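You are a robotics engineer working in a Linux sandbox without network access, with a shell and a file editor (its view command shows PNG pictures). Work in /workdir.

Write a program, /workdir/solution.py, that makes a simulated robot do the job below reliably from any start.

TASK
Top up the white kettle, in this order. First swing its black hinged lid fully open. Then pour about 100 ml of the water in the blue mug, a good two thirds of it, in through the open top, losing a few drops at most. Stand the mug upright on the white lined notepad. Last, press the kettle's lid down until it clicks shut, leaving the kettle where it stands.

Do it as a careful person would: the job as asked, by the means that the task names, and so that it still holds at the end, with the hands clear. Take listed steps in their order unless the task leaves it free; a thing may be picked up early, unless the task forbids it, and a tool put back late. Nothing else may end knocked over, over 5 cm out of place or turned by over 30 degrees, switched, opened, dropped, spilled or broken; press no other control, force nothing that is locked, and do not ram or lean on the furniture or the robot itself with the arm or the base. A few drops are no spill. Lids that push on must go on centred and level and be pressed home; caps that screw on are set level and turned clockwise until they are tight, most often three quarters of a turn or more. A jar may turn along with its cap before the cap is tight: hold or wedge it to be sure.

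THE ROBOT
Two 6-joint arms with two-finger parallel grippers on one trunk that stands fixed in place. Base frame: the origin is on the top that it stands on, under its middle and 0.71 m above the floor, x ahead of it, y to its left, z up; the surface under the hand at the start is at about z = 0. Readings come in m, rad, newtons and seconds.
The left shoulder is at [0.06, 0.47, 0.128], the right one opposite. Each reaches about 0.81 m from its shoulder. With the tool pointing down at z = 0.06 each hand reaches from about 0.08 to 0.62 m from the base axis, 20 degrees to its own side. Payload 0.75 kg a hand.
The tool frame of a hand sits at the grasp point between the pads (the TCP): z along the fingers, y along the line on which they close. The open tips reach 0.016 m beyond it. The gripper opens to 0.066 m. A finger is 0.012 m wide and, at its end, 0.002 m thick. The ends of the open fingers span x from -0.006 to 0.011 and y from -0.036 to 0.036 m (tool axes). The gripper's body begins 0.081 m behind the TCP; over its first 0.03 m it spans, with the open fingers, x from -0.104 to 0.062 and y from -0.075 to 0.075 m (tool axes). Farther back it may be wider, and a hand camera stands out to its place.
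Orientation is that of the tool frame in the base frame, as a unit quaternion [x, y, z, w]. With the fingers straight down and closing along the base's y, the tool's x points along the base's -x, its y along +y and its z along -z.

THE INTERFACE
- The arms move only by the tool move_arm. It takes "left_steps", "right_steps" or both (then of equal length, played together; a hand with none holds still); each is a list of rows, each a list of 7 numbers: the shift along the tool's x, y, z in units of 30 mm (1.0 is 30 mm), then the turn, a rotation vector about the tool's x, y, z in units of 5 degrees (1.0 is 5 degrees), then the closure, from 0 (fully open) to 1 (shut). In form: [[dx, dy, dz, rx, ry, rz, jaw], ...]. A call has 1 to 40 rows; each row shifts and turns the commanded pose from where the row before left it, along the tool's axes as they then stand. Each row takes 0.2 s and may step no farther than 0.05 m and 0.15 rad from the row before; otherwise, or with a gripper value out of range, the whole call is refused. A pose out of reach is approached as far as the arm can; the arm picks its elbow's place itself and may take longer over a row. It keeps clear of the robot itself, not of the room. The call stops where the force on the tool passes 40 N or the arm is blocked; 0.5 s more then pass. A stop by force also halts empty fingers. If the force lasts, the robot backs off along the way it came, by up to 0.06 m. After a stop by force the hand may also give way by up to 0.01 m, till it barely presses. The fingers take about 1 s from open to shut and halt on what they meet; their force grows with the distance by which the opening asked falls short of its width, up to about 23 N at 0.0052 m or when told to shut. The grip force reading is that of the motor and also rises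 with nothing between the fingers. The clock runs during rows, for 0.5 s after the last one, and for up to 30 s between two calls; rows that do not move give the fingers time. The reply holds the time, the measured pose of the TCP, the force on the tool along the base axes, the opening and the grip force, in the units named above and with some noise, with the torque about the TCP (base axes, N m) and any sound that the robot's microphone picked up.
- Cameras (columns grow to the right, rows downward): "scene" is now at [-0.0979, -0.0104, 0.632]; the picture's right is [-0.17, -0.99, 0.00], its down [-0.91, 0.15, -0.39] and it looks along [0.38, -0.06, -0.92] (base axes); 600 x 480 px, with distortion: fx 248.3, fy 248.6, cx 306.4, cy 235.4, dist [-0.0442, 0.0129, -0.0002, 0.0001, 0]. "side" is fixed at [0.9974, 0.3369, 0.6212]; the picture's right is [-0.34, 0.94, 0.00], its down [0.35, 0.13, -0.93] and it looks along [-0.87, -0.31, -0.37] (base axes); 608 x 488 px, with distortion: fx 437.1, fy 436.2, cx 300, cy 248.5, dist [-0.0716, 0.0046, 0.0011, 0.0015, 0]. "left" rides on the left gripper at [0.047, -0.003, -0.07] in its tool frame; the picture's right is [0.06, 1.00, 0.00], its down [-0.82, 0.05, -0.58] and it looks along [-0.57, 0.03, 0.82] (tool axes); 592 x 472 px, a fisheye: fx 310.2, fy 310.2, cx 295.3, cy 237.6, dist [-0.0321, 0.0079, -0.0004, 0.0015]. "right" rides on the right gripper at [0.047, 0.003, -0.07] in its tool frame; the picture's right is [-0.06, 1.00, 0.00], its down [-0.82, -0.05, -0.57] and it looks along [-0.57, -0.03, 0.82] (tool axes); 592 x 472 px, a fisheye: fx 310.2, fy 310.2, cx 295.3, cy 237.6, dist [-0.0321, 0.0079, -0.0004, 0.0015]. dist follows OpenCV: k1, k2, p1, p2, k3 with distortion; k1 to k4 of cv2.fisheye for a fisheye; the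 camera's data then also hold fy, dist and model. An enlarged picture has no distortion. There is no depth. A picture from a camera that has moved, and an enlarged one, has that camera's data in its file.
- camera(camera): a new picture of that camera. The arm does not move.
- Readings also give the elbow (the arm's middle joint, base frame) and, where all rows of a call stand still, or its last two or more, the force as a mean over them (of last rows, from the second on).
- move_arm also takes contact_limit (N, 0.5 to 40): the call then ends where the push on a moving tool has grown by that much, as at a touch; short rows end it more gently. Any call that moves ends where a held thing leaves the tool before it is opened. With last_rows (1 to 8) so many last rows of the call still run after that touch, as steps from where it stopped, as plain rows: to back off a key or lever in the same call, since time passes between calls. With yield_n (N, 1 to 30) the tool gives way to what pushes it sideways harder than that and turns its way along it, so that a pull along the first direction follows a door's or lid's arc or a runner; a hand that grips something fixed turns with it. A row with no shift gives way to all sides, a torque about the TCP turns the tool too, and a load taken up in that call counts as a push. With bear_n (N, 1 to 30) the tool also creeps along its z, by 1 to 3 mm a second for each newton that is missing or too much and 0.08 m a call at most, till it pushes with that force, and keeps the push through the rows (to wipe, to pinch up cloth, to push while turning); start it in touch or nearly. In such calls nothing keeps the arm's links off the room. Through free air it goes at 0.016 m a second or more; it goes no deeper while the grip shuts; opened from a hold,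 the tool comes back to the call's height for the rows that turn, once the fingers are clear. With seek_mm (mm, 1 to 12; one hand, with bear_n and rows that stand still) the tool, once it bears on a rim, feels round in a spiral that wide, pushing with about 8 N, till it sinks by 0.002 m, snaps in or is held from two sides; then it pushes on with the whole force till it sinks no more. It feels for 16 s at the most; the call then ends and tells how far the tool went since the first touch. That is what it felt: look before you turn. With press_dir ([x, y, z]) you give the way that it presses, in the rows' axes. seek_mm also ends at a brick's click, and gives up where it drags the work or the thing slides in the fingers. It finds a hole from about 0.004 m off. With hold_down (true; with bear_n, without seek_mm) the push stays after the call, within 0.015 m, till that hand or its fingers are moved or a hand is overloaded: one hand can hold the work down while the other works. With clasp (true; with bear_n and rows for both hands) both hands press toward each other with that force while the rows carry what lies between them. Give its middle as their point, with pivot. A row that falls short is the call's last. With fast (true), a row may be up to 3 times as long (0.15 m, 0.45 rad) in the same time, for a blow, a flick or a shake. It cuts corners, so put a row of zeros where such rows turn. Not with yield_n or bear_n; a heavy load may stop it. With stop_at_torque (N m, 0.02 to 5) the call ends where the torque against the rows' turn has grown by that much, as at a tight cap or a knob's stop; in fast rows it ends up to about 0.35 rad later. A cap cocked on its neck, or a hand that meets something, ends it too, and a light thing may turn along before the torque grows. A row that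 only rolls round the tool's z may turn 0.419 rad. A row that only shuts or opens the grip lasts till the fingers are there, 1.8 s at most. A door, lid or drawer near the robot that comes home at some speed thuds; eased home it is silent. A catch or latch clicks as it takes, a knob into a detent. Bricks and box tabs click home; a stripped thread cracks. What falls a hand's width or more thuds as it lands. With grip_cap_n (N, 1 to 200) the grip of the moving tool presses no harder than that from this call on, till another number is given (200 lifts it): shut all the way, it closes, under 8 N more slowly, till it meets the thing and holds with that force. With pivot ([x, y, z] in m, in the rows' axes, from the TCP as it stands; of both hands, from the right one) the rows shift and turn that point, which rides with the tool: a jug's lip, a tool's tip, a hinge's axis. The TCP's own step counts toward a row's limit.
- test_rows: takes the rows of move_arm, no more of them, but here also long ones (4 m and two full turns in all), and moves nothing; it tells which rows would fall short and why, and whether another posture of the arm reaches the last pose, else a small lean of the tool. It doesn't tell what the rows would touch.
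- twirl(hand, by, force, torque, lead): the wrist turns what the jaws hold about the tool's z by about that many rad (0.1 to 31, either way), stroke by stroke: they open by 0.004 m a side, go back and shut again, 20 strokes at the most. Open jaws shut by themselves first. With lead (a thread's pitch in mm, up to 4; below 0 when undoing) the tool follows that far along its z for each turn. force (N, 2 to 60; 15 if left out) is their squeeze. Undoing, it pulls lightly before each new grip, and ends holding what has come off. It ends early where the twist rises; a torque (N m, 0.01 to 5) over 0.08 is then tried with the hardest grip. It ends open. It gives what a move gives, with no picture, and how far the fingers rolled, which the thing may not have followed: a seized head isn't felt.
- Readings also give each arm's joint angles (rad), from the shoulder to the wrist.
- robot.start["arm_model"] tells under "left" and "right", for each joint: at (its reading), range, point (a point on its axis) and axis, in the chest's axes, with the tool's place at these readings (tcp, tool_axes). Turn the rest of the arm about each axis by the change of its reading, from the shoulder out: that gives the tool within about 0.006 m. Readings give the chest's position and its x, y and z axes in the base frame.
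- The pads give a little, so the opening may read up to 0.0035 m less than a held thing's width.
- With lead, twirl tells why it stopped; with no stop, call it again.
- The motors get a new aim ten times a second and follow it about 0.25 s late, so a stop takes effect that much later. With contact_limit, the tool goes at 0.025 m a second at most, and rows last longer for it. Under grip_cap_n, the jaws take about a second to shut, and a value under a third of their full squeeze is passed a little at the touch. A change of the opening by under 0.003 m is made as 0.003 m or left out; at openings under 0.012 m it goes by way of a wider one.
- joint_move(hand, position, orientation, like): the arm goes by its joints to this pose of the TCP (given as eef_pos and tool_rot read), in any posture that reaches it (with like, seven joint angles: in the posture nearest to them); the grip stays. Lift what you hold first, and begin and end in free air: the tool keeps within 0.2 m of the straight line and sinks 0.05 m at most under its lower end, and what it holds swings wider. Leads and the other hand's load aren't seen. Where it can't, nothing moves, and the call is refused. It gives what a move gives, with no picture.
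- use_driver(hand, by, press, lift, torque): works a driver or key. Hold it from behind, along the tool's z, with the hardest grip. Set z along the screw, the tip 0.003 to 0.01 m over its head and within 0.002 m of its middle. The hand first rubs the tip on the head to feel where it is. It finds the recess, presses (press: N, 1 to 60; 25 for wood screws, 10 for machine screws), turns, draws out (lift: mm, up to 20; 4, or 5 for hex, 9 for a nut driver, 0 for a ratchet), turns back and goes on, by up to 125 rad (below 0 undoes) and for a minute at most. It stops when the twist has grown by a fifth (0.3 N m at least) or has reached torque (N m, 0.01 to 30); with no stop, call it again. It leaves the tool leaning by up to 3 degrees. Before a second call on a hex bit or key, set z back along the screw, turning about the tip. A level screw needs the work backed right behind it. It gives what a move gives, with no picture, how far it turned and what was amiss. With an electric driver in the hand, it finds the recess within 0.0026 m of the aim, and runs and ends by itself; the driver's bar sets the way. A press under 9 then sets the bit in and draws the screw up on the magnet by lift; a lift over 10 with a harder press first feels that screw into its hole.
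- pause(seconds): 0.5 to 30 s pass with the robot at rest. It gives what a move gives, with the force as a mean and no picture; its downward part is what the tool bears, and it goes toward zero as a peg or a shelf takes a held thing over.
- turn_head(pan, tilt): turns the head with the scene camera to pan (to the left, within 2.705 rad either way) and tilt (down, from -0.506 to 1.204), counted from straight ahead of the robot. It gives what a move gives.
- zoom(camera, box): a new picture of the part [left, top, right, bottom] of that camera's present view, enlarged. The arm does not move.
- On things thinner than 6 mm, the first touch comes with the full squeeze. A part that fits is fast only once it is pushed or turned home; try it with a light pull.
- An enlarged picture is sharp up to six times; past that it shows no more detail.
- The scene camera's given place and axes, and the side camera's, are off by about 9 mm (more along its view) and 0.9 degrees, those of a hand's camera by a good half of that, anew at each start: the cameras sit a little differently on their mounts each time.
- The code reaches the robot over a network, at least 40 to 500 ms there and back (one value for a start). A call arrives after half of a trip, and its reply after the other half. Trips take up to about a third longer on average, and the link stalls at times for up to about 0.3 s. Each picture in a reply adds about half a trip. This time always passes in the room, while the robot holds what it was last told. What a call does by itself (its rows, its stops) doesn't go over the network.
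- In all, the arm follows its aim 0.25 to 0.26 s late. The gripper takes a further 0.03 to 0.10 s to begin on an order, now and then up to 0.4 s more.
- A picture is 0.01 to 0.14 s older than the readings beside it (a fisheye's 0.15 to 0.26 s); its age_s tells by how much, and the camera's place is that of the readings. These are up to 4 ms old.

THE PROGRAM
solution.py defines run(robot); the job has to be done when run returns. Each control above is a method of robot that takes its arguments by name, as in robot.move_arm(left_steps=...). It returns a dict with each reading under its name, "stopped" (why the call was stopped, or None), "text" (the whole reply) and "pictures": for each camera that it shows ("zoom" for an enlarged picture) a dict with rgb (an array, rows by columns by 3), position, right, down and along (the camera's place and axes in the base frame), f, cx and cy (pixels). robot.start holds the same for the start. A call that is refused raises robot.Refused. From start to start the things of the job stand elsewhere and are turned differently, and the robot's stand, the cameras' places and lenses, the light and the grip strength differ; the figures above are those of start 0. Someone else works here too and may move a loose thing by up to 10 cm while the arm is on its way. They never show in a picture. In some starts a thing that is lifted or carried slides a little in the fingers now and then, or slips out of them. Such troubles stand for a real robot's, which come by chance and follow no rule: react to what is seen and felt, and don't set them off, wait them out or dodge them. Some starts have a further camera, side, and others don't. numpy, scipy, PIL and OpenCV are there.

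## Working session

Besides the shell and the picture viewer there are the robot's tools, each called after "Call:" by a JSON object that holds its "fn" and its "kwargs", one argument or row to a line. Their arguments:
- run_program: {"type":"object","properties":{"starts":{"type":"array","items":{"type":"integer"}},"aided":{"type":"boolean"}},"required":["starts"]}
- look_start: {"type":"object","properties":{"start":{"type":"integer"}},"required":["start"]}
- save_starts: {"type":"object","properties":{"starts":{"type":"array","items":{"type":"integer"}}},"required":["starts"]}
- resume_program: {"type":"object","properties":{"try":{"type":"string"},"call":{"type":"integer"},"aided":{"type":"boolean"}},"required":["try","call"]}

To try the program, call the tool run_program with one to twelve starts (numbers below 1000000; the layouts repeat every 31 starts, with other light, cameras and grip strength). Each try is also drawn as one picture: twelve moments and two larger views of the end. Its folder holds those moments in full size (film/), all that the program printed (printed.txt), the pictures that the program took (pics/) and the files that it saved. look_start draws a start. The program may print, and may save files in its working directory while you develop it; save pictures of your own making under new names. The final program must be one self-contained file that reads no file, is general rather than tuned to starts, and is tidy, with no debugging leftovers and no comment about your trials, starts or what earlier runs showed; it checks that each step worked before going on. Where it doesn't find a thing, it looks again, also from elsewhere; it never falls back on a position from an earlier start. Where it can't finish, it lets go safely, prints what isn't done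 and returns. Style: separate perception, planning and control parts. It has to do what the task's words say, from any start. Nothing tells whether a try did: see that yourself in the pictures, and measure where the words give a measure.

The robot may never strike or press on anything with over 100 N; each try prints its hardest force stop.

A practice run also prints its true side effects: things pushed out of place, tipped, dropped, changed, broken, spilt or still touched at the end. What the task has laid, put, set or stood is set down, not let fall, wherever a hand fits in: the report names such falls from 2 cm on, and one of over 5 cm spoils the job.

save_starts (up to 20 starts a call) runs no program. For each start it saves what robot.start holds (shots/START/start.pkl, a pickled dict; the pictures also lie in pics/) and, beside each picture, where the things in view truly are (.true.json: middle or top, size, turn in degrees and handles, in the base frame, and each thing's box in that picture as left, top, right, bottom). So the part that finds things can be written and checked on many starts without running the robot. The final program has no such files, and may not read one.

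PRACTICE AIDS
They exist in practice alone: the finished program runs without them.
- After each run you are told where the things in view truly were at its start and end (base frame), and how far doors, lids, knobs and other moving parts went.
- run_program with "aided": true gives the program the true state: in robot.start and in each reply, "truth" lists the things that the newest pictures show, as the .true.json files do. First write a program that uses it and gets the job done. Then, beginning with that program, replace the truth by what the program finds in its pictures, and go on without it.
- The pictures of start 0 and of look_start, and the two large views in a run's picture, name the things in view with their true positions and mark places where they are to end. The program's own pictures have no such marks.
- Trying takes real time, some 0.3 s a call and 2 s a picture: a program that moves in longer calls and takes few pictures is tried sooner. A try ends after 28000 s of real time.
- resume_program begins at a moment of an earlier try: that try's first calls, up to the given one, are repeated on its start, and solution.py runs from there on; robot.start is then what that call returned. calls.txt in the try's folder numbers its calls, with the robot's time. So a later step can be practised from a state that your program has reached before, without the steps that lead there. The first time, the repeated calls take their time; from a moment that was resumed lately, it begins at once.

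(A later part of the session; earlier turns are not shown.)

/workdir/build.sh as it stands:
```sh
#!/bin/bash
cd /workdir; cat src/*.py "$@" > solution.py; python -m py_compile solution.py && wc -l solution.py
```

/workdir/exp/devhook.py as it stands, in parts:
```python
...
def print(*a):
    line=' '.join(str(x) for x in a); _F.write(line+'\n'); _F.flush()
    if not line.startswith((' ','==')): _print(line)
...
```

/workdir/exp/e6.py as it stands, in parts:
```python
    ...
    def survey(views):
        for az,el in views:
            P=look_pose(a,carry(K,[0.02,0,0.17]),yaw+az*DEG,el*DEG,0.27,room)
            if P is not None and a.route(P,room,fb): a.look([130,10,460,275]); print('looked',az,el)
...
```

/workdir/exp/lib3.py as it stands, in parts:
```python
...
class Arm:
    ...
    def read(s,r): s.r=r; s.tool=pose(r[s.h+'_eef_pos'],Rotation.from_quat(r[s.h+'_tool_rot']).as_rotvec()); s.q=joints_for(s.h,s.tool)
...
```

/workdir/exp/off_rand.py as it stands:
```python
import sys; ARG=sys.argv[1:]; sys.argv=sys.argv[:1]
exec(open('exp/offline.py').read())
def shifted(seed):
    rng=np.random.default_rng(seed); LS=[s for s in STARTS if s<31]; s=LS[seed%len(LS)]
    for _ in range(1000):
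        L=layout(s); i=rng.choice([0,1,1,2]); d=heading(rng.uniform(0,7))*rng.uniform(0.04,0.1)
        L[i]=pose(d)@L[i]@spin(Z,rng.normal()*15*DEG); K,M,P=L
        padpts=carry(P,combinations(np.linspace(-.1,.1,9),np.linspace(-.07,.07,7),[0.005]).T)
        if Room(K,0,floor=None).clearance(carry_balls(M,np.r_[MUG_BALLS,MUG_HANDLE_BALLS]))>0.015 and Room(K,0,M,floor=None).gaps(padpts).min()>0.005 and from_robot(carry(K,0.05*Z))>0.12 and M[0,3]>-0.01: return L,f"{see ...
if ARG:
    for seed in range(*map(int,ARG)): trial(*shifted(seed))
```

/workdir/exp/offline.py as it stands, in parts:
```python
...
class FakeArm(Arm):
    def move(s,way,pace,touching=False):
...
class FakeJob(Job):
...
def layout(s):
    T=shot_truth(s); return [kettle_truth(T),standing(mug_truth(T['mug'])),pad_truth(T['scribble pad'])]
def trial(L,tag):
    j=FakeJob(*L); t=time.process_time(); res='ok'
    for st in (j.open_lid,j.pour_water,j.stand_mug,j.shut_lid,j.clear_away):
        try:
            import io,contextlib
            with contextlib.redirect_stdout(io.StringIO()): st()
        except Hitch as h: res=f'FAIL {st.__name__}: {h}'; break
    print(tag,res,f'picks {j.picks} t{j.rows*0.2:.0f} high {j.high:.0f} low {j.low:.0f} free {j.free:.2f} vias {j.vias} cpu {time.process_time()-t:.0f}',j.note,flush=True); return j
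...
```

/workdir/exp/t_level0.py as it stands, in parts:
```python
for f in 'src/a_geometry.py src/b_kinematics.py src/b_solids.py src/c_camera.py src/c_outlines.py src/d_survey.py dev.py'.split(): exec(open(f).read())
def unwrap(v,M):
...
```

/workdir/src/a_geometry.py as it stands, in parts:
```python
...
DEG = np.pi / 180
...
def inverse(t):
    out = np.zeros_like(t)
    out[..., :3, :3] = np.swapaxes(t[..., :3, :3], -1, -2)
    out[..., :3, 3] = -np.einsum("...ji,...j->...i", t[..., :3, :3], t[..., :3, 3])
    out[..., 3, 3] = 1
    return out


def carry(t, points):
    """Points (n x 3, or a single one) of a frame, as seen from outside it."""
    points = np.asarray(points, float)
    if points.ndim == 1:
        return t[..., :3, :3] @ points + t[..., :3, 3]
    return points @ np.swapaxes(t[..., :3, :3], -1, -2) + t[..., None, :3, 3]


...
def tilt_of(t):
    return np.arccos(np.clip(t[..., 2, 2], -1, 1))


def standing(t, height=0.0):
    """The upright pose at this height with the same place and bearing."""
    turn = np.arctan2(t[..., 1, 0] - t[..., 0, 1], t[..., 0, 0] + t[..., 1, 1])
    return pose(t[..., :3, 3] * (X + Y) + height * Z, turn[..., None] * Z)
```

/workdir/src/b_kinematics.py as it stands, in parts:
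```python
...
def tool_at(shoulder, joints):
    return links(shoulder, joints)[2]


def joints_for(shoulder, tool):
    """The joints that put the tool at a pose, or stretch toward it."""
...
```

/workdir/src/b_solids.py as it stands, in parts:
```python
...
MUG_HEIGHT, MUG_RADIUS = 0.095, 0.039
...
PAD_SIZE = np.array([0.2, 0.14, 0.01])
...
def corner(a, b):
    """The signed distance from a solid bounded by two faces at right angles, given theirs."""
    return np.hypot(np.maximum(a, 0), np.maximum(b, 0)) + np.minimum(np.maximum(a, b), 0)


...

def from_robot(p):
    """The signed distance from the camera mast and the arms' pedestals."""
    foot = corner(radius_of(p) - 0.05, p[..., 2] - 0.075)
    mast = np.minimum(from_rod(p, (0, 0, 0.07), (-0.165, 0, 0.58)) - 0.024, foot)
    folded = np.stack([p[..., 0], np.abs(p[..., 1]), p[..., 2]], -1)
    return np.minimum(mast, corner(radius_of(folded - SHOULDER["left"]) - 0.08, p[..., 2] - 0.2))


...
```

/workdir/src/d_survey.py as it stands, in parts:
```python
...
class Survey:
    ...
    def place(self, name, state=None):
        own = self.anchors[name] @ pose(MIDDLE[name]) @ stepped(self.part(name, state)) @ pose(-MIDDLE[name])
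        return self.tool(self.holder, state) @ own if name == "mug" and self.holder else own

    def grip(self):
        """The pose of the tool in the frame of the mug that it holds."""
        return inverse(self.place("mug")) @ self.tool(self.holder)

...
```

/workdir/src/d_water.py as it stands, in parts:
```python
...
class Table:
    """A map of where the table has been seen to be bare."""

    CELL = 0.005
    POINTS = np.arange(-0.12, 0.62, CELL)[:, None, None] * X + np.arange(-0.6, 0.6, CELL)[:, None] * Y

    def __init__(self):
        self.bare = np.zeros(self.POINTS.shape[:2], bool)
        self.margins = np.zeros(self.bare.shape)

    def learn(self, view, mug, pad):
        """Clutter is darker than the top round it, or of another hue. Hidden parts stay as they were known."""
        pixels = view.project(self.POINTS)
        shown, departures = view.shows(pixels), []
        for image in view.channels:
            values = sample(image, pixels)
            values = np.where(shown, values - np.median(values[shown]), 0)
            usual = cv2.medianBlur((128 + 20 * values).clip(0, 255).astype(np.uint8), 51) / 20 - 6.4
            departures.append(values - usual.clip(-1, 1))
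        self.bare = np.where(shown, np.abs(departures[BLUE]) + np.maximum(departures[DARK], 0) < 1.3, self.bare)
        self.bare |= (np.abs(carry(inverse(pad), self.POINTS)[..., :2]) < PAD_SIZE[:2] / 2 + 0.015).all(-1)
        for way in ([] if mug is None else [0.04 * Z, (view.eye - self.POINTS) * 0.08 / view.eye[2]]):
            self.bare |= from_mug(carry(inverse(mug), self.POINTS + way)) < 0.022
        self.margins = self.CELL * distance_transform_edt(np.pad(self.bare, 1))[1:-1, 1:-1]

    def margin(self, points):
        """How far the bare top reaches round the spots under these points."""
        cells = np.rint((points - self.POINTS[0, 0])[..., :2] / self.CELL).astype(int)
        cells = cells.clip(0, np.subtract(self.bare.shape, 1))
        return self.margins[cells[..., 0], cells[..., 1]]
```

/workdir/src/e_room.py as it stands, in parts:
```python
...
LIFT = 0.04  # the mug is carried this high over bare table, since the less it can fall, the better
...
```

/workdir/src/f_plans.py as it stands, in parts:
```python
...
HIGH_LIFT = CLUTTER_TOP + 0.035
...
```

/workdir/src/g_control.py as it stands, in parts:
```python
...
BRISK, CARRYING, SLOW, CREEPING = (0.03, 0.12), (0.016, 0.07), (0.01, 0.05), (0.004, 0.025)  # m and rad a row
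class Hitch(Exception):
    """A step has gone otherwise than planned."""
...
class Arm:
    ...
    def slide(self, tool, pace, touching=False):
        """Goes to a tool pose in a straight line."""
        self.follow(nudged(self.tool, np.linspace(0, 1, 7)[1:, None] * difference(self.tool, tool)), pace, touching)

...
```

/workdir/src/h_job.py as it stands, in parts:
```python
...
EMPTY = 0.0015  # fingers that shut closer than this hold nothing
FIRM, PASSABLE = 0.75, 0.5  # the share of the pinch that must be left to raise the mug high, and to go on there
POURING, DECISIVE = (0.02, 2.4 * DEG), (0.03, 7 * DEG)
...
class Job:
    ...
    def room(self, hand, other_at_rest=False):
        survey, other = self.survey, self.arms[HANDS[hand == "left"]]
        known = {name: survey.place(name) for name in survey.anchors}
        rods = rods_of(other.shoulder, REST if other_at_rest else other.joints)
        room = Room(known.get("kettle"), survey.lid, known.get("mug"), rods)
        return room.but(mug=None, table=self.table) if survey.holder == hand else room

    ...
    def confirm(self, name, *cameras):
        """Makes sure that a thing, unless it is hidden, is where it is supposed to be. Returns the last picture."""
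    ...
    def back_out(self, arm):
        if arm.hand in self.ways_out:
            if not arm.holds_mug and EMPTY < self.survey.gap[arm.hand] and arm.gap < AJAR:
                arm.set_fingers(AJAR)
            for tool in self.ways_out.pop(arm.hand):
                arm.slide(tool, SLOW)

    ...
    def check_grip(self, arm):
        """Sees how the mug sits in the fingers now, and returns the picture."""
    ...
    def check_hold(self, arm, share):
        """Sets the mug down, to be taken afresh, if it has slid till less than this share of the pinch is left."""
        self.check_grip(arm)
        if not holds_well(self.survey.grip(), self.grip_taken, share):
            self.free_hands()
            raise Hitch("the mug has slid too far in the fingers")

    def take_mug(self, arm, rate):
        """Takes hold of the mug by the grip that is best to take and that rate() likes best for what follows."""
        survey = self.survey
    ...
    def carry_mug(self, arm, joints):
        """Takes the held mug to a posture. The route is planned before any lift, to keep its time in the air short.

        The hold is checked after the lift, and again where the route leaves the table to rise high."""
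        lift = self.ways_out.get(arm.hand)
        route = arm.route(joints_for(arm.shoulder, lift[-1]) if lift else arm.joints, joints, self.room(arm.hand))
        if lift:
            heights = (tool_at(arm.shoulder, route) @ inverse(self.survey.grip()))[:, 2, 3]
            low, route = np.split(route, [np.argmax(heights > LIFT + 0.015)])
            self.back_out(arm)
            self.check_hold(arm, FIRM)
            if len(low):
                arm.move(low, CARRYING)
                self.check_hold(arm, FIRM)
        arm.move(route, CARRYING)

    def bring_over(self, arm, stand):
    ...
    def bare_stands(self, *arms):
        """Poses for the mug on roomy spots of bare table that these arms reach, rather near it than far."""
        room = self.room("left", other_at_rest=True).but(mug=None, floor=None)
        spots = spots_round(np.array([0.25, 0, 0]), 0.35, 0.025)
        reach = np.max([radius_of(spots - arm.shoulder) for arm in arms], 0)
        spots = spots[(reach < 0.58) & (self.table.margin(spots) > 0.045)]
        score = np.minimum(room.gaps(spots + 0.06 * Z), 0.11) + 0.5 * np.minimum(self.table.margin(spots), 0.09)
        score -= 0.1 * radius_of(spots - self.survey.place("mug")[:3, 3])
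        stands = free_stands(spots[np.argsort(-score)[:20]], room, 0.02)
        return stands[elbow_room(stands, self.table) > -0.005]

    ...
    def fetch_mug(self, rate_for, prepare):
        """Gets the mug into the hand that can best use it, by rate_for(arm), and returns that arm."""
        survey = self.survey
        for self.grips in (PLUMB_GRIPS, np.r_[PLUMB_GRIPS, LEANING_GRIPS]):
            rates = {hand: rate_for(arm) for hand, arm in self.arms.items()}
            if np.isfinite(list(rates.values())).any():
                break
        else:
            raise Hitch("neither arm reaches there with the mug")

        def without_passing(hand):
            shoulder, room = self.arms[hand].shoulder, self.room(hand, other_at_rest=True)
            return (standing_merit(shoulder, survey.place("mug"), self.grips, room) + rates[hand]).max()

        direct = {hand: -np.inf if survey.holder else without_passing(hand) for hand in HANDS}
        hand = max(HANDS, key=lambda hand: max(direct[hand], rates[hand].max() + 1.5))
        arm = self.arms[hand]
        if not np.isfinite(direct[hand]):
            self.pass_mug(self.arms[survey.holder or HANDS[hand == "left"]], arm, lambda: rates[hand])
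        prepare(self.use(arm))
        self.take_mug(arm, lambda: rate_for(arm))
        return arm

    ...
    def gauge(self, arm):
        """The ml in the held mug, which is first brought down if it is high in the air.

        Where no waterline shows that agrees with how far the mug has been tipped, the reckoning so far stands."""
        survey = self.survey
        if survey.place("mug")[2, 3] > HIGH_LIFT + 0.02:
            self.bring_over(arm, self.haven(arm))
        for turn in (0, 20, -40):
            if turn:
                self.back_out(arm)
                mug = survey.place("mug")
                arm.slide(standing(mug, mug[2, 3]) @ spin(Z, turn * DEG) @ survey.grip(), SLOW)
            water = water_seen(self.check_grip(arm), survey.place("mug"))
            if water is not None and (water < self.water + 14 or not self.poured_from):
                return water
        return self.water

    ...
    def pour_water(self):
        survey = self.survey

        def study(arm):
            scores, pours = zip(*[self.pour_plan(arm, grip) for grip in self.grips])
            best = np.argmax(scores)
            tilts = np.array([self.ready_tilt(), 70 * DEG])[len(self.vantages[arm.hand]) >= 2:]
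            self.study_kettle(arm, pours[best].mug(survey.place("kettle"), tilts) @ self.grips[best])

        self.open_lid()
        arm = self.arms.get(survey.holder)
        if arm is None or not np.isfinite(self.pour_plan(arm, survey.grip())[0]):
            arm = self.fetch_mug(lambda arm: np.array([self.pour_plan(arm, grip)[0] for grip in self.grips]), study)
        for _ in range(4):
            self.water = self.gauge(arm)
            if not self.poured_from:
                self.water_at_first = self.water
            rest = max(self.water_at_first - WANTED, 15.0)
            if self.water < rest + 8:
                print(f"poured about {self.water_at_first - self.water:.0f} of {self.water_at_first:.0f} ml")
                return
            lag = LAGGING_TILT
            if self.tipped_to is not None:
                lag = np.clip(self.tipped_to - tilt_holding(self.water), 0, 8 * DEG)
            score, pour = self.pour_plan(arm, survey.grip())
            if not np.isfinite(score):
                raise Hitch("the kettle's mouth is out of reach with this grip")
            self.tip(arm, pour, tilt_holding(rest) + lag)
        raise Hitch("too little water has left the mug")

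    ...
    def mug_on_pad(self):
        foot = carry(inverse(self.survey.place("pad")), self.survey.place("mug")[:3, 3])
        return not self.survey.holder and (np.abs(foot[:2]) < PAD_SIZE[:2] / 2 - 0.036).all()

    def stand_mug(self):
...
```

```bash
cd /workdir && python - <<'E'
def sub(path, old, new):
    s=open(path).read(); assert s.count(old)==1,(path,old,s.count(old)); open(path,'w').write(s.replace(old,new))

sub('src/b_solids.py','''def from_robot(p):''','''def from_pad(p):
    """The signed distance from the pad's outline, as seen from above."""
    return corner(np.abs(p[..., 0]) - PAD_SIZE[0] / 2, np.abs(p[..., 1]) - PAD_SIZE[1] / 2)


def from_robot(p):''')
sub('src/d_water.py','''        self.bare |= (np.abs(carry(inverse(pad), self.POINTS)[..., :2]) < PAD_SIZE[:2] / 2 + 0.015).all(-1)
''','''        self.bare |= from_pad(carry(inverse(pad), self.POINTS)) < 0.018
''')
sub('src/d_water.py','''    """A map of where the table has been seen to be bare."""''','''    """A map of where the table has been seen to be bare. The pad counts as bare, since the mug passes over it."""''')
sub('src/h_job.py','''        """Poses for the mug on roomy spots of bare table that these arms reach, rather near it than far."""
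''','''        """Poses for the mug on roomy spots of bare table, off the pad, that these arms reach; near ones first."""
''')
sub('src/h_job.py','''        spots = spots[(reach < 0.58) & (self.table.margin(spots) > 0.045)]
''','''        off_pad = from_pad(carry(inverse(self.survey.place("pad")), spots)) > MUG_RADIUS + 0.012
        spots = spots[(reach < 0.58) & (self.table.margin(spots) > 0.045) & off_pad]
''')
sub('src/h_job.py','''        return not self.survey.holder and (np.abs(foot[:2]) < PAD_SIZE[:2] / 2 - 0.036).all()
''','''        return not self.survey.holder and from_pad(foot) < -0.036
''')
sub('src/h_job.py','''        The hold is checked after the lift, and again where the route leaves the table to rise high."""
        lift = self.ways_out.get(arm.hand)
        route = arm.route(joints_for(arm.shoulder, lift[-1]) if lift else arm.joints, joints, self.room(arm.hand))
        if lift:
            heights = (tool_at(arm.shoulder, route) @ inverse(self.survey.grip()))[:, 2, 3]
            low, route = np.split(route, [np.argmax(heights > LIFT + 0.015)])
            self.back_out(arm)
            self.check_hold(arm, FIRM)
            if len(low):
                arm.move(low, CARRYING)
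                self.check_hold(arm, FIRM)
        arm.move(route, CARRYING)
''','''        The hold is checked after the lift, and again just before the mug rises to a high goal."""
        lift = self.ways_out.get(arm.hand)
        route = arm.route(joints_for(arm.shoulder, lift[-1]) if lift else arm.joints, joints, self.room(arm.hand))
        heights = (tool_at(arm.shoulder, route) @ inverse(self.survey.grip()))[:, 2, 3]
        if lift:
            self.back_out(arm)
            self.check_hold(arm, FIRM)
        if heights[-1] > ALOFT:
            low, route = np.split(route, [np.argmax(heights > LIFT + 0.015)])
            if len(low):
                arm.move(low, CARRYING)
            self.check_hold(arm, FIRM)
        arm.move(route, CARRYING)
''')
sub('src/h_job.py','''        if survey.place("mug")[2, 3] > HIGH_LIFT + 0.02:
''','''        if survey.place("mug")[2, 3] > ALOFT:
''')
sub('src/h_job.py','''FIRM, PASSABLE =''','''ALOFT = HIGH_LIFT + 0.02  # the mug is higher than this only on its way to a pour and back
FIRM, PASSABLE =''')
sub('src/h_job.py','''        self.check_grip(arm)
        if tilt_of(survey.place("mug")) > 5 * DEG:
            arm.slide(standing(survey.place("mug"), stand()[2, 3]) @ survey.grip(), CREEPING, touching=True)
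''','''        self.check_grip(arm)
        if tilt_of(survey.place("mug")) > 5 * DEG:
            arm.slide(standing(survey.place("mug"), stand()[2, 3]) @ survey.grip(), CREEPING, touching=True)
        if survey.place("mug")[2, 3] > stand()[2, 3] + 0.007:
            self.awkward.append(stand())
            raise Hitch("something lies under the mug")
''')
E
sed -n '/def set_down/,/def bare_stands/p' src/h_job.py; grep -n "tilt\|mv" runs/034_start37/log.txt | sed -n '/ 13[0-9] /,/ 14[3-9] /p' | head -30
```

```text
    def set_down(self, arm, stand, check=None):
        """Stands the held mug at stand(), which check() may correct on the way, and lets go."""
        survey = self.survey
        self.bring_over(arm, stand())
        self.check_grip(arm)
        if check:
            check()
        goal = stand() @ survey.grip()
        self.ways_out[arm.hand] = [hover(stand(), self.table) @ survey.grip()]
        arm.slide(pose(0.02 * Z) @ goal, SLOW)
        arm.slide(pose(0.008 * Z) @ goal, CREEPING)
        for height in np.arange(0.003, -0.02, -0.003):
            arm.follow(pose(height * Z) @ goal, CREEPING, touching=True)
            if arm.tool[2, 3] - goal[2, 3] - height > 0.0035:
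                break
        else:
            raise Hitch("the mug has found nothing to stand on")
        self.check_grip(arm)
        if tilt_of(survey.place("mug")) > 5 * DEG:
            arm.slide(standing(survey.place("mug"), stand()[2, 3]) @ survey.grip(), CREEPING, touching=True)
        if survey.place("mug")[2, 3] > stand()[2, 3] + 0.007:
            self.awkward.append(stand())
            raise Hitch("something lies under the mug")
        survey.leave_mug(stand()[2, 3])
        self.ways_out[arm.hand] = [backed_off(arm.tool)]
        self.back_out(arm)
        self.confirm("mug", arm.hand, "scene")

    def bare_stands(self, *arms):
162:    130 mv r 0.016  [ 0.5 -0.5 -0.5  0.2 -0.2 -0.1]
163:  131 t305 right mug ok 0.95 n90 h1.0 err [-12.4   3.7   1. ] tilt 0.6/8 grip r33.1 z62.9 lean18.8
167:  132 t305 scene pad ok 1.00 n53 h1.0 err [1.2 6.3 0. ] tilt 0.0/0
170:    133 mv r 0.016  [ 1.1 -0.8  0.7  0.2 -0.2 -0.3]
171:  134 t307 right mug ok 0.95 n90 h1.0 err [-12.1   3.9   1.2] tilt 0.3/8 grip r33.1 z62.9 lean18.8
172:  135 t307 scene pad ok 1.00 n53 h1.0 err [1.3 6.2 0. ] tilt 0.0/0
173:    136 mv r 0.01  [-0.2  1.6 -0.3  0.1  0.   0.3]
174:    137 mv r 0.004  [ 0.6 -0.2 -0.9  0.1 -0.2  0.2]
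175:    138 mv r 0.004 T [ 0.5 -0.3  2.5 -0.   0.  -0.3]
176:    139 mv r 0.004 T [ 0.6  0.1  5.2  0.3 -0.4 -0.3]
177:  140 t313 right mug ok 0.95 n90 h1.0 err [-12.7   3.7   1.3] tilt 0.2/8 grip r33.0 z62.4 lean19.2
179:    142 mv r 0.01  [-0.3 -1.9  1.  -0.2  0.  -0.1]
180:  143 t319 right mug NO 0.92 n167 h0.0 err [ 3.5 -1.4 -0.5] tilt 0.0/0
```

```bash
cd /workdir && python - <<'E'
def sub(path, old, new):
    s=open(path).read(); assert s.count(old)==1,(path,old,s.count(old)); open(path,'w').write(s.replace(old,new))
sub('src/h_job.py','''        if survey.place("mug")[2, 3] > stand()[2, 3] + 0.007:
            self.awkward.append(stand())
            raise Hitch("something lies under the mug")
''','')
sub('src/h_job.py','''        """Gets the mug into the hand that can best use it, by rate_for(arm), and returns that arm."""
        survey = self.survey
''','''        """Gets the mug into the hand that can best use it, by rate_for(arm), and returns that arm."""
        survey = self.survey
        self.confirm("pad", "scene")
''')
E
diff -r src_bak_037 src
cat > exp/t_haven.py <<'E'
"""Offline: whole job, plus a forced regrip at the check before the rise; reports every stand's distance from the pad's edge."""
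import sys; ARG2=sys.argv[1:]; sys.argv=sys.argv[:1]
exec(open('exp/off_rand.py').read())
_sd=FakeJob.set_down
def sd(s,arm,stand,check=None):
    s.note+=f" [{from_pad(carry(inverse(s.survey.place('pad')),stand()[:3,3]))*1000:.0f}]"; _sd(s,arm,stand,check)
FakeJob.set_down=sd
_hv=FakeJob.haven
def hv(s,arm):
    st=_hv(s,arm); s.note+=' haven'+('P' if st[2,3]>0.005 else 'T'); return st
FakeJob.haven=hv
_pw=FakeJob.pour_water
def pw(s):
    global holds_well
    real=holds_well; seen=[]
    def fake(g,t,share):
        if s.survey.holder and sys._getframe(2).f_code.co_name in('carry_mug','tip') and 'tip' in [sys._getframe(k).f_code.co_name for k in (2,3)]: seen.append(1)
        return real(g,t,share) and len(seen)!=WHICH
    holds_well=fake
    try:
        try: _pw(s)
        except Hitch as h:
            if 'slid' not in str(h): raise
            s.note+=' REGRIP'; seen.append(1); _pw(s)
    finally: holds_well=real
pw.__name__='pour_water'; FakeJob.pour_water=pw
WHICH=int(ARG2[1])
for s in [s for s in STARTS if s<31][int(ARG2[0])::2]: trial(layout(s),s)
E
for i in 0 1; do OMP_NUM_THREADS=1 timeout 570 python exp/t_haven.py $i 2 > /tmp/hv$i.txt 2>&1 & done; wait; cat /tmp/hv?.txt | sed 's/ lid[lr]([^)]*)//g' | cut -c1-190
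```

```text
diff -r src_bak_037/b_solids.py src/b_solids.py
63a64,68
> def from_pad(p):
>     """The signed distance from the pad's outline, as seen from above."""
>     return corner(np.abs(p[..., 0]) - PAD_SIZE[0] / 2, np.abs(p[..., 1]) - PAD_SIZE[1] / 2)
> 
> 
diff -r src_bak_037/d_water.py src/d_water.py
67c67
<     """A map of where the table has been seen to be bare."""
---
>     """A map of where the table has been seen to be bare. The pad counts as bare, since the mug passes over it."""
86c86
<         self.bare |= (np.abs(carry(inverse(pad), self.POINTS)[..., :2]) < PAD_SIZE[:2] / 2 + 0.015).all(-1)
---
>         self.bare |= from_pad(carry(inverse(pad), self.POINTS)) < 0.018
diff -r src_bak_037/f_plans.py src/f_plans.py
99,101c99,101
< def holds_well(grip, taken):
<     """Whether the fingers still reach well down the mug's wall, and about at the angle at which they took it."""
<     return MUG_HEIGHT - carry(grip, 0.016 * Z)[2] > PINCH / 2 and tilt_of(inverse(taken) @ grip) < 15 * DEG
---
> def holds_well(grip, taken, share):
>     """Whether the fingers keep this share of their reach down the mug's wall, and about their first angle."""
>     return MUG_HEIGHT - carry(grip, 0.016 * Z)[2] > share * PINCH and tilt_of(inverse(taken) @ grip) < 15 * DEG
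diff -r src_bak_037/h_job.py src/h_job.py
6a7,8
> ALOFT = HIGH_LIFT + 0.02  # the mug is higher than this only on its way to a pour and back
> FIRM, PASSABLE = 0.75, 0.5  # the share of the pinch that must be left to raise the mug high, and to go on there
26c28
<         self.poured_from = False
---
>         self.poured_from = self.dropped = False
75a78
>         self.dropped = True
247,248c250,251
<     def check_hold(self, arm):
<         """Sets the mug down, to be taken afresh, if it has slid far in the fingers."""
---
>     def check_hold(self, arm, share):
>         """Sets the mug down, to be taken afresh, if it has slid till less than this share of the pinch is left."""
250c253
<         if not holds_well(self.survey.grip(), self.grip_taken):
---
>         if not holds_well(self.survey.grip(), self.grip_taken, share):
279c282,284
<         """Takes the held mug to a posture. The route is planned before any lift, to keep its time in the air short."""
---
>         """Takes the held mug to a posture. The route is planned before any lift, to keep its time in the air short.
> 
>         The hold is checked after the lift, and again just before the mug rises to a high goal."""
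281a287
>         heights = (tool_at(arm.shoulder, route) @ inverse(self.survey.grip()))[:, 2, 3]
284c290,295
<             self.check_hold(arm)
---
>             self.check_hold(arm, FIRM)
>         if heights[-1] > ALOFT:
>             low, route = np.split(route, [np.argmax(heights > LIFT + 0.015)])
>             if len(low):
>                 arm.move(low, CARRYING)
>             self.check_hold(arm, FIRM)
329c340
<         """Poses for the mug on roomy spots of bare table that these arms reach, rather near it than far."""
---
>         """Poses for the mug on roomy spots of bare table, off the pad, that these arms reach; near ones first."""
333c344,345
<         spots = spots[(reach < 0.58) & (self.table.margin(spots) > 0.045)]
---
>         off_pad = from_pad(carry(inverse(self.survey.place("pad")), spots)) > MUG_RADIUS + 0.012
>         spots = spots[(reach < 0.58) & (self.table.margin(spots) > 0.045) & off_pad]
371a384
>         self.confirm("pad", "scene")
406c419
<         if survey.place("mug")[2, 3] > HIGH_LIFT + 0.02:
---
>         if survey.place("mug")[2, 3] > ALOFT:
429c442
<         self.check_hold(arm)
---
>         self.check_hold(arm, PASSABLE)
484c497
<         return not self.survey.holder and (np.abs(foot[:2]) < PAD_SIZE[:2] / 2 - 0.036).all()
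---
>         return not self.survey.holder and from_pad(foot) < -0.036
547,552c560,566
<     for number, (_, step) in enumerate(steps):
<         if not attempt(job, step):
<             attempt(job, job.let_go, tries=2)
<             print("Not done: " + ", ".join(name for name, _ in steps[number:]))
<             return
<     print("Done.")
---
>     while steps and attempt(job, steps[0][1]):
>         steps.pop(0)
>     if steps:
>         attempt(job, job.let_go, tries=2)
>     print("Not done: " + ", ".join(name for name, _ in steps) if steps else "All steps are done.")
>     if job.dropped:
>         print("The mug slipped out of the fingers on the way, so water may have been spilt.")
0 ok picks 2 t142 high 14 low 17 free 0.29 vias 2 cpu 15  pourr3.4 havenT [129] REGRIP pourr3.4 havenP [-70]
2 ok picks 4 t237 high 27 low 42 free 0.09 vias 4 cpu 12  [246] pourl3.1 havenT [461] REGRIP pourl3.1 havenT [290] [-70]
5 ok picks 2 t159 high 20 low 21 free 0.08 vias 3 cpu 8  pourr2.2 havenT [61] REGRIP pourr2.2 havenP [-70]
7 ok picks 2 t155 high 16 low 23 free 0.30 vias 1 cpu 15  pourr3.2 havenT [57] REGRIP pourr3.2 havenP [-70]
10 ok picks 2 t134 high 22 low 14 free 0.14 vias 2 cpu 15  pourr3.5 havenT [300] REGRIP pourr3.5 havenP [-70]
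12 ok picks 2 t155 high 23 low 17 free 0.06 vias 2 cpu 12  pourr3.4 havenT [328] REGRIP pourr3.4 havenP [-70]
14 ok picks 4 t239 high 27 low 41 free 0.10 vias 3 cpu 17  [147] pourl3.4 havenT [401] REGRIP pourl3.5 havenT [195] [-70]
16 ok picks 4 t223 high 34 low 36 free 0.14 vias 3 cpu 13  [149] pourl3.4 havenT [434] REGRIP pourl3.4 havenT [149] [-70]
18 ok picks 2 t149 high 16 low 23 free 0.14 vias 2 cpu 15  pourr3.2 havenT [151] REGRIP pourr3.4 havenP [-70]
20 ok picks 2 t149 high 17 low 22 free 0.17 vias 2 cpu 11  pourr3.2 havenT [170] REGRIP pourr3.2 havenP [-70]
22 ok picks 2 t148 high 15 low 22 free 0.24 vias 3 cpu 17  pourr3.4 havenT [111] REGRIP pourr3.4 havenP [-70]
24 ok picks 2 t155 high 15 low 22 free 0.15 vias 1 cpu 10  pourr3.2 havenT [78] REGRIP pourr3.2 havenP [-70]
26 ok picks 4 t215 high 26 low 38 free 0.03 vias 3 cpu 13  [189] pourl3.3 havenT [431] REGRIP pourl3.3 havenT [224] [-70]
28 ok picks 4 t235 high 38 low 42 free 0.07 vias 4 cpu 18  [213] pourl3.5 havenT [471] REGRIP pourl3.5 havenT [258] [-70]
1 ok picks 4 t216 high 27 low 38 free 0.20 vias 3 cpu 16  [173] pourl3.4 havenT [331] REGRIP pourl3.4 havenT [221] [-70]
4 ok picks 2 t154 high 23 low 16 free 0.02 vias 2 cpu 12  pourr3.5 havenT [79] REGRIP pourr3.5 havenP [-70]
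6 ok picks 2 t147 high 15 low 22 free 0.10 vias 1 cpu 7  pourr2.6 havenT [270] REGRIP pourr2.6 havenP [-70]
9 ok picks 4 t207 high 18 low 37 free 0.24 vias 1 cpu 9  [224] pourl2.9 havenT [283] REGRIP pourl2.9 havenT [295] [-70]
11 ok picks 2 t142 high 16 low 19 free 0.25 vias 2 cpu 12  pourr3.4 havenT [205] REGRIP pourr3.4 havenP [-70]
13 ok picks 2 t132 high 17 low 19 free 0.15 vias 3 cpu 11  pourr3.1 havenT [89] REGRIP pourr3.1 havenP [-70]
15 ok picks 3 t179 high 15 low 31 free 0.19 vias 2 cpu 15  pourl3.4 havenT [239] REGRIP pourl3.4 havenT [228] [-70]
17 ok picks 2 t155 high 18 low 19 free 0.13 vias 3 cpu 7  pourr2.6 havenT [94] REGRIP pourr2.6 havenP [-70]
19 ok picks 4 t222 high 24 low 39 free 0.08 vias 6 cpu 13  [183] pourl3.4 havenT [183] REGRIP pourl3.4 havenT [248] [-70]
21 ok picks 4 t193 high 15 low 31 free 0.12 vias 1 cpu 16  [165] pourl3.4 havenT [165] REGRIP pourl3.4 havenT [170] [-70]
23 ok picks 2 t137 high 18 low 19 free 0.12 vias 4 cpu 11  pourr3.0 havenT [56] REGRIP pourr3.0 havenP [-70]
25 ok picks 2 t157 high 17 low 20 free 0.24 vias 0 cpu 12  pourr3.4 havenT [92] REGRIP pourr3.4 havenP [-70]
27 ok picks 2 t154 high 23 low 20 free 0.09 vias 4 cpu 13  pourr3.2 havenT [117] REGRIP pourr3.2 havenP [-70]
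30 ok picks 2 t155 high 19 low 24 free 0.09 vias 2 cpu 13  pourr3.2 havenT [81] REGRIP pourr3.2 havenP [-70]
```

```bash
cd /workdir && python - <<'E'
def sub(path, old, new):
    s=open(path).read(); assert s.count(old)==1,(path,old,s.count(old)); open(path,'w').write(s.replace(old,new))
sub('src/h_job.py','''        survey = self.survey
        self.confirm("pad", "scene")
        for self.grips''','''        survey = self.survey
        for self.grips''')
sub('src/h_job.py','''            arm = self.fetch_mug(lambda arm: np.array([self.pour_plan''','''            self.confirm("pad", "scene")  # the mug may have to be stood beside it on the way
            arm = self.fetch_mug(lambda arm: np.array([self.pour_plan''')
E
cat > exp/inject2.py <<'E'

# ---------------- fault injection (development only): my own check is told once that the hold is poor ----------------
_hw=holds_well; _seen=[]; _tip=Job.tip; _in=[]
def _tip2(s,*a):
    _in.append(1)
    try: return _tip(s,*a)
    finally: _in.pop()
Job.tip=_tip2
def holds_well(g,t,share):
    if _in: _seen.append(share)
    fake=bool(_in) and len(_seen)==_WHICH[0]
    print('  holds_well',len(_seen),share,_hw(g,t,share),'FAKED POOR' if fake else '')
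    return _hw(g,t,share) and not fake
_WHICH=[2]; _run3=run
def run(robot):
    c=[t for t in robot.start['truth'] if t['name']=='kettle'][0]['centre']
    _WHICH[0]=2 if (abs(c[0]-0.234)<0.002 or round(c[0]*1000)%2) else 3
    print('which',_WHICH[0]); _run3(robot)
E
./build.sh exp/devhook.py exp/inject2.py
```

```text
2101 solution.py
```

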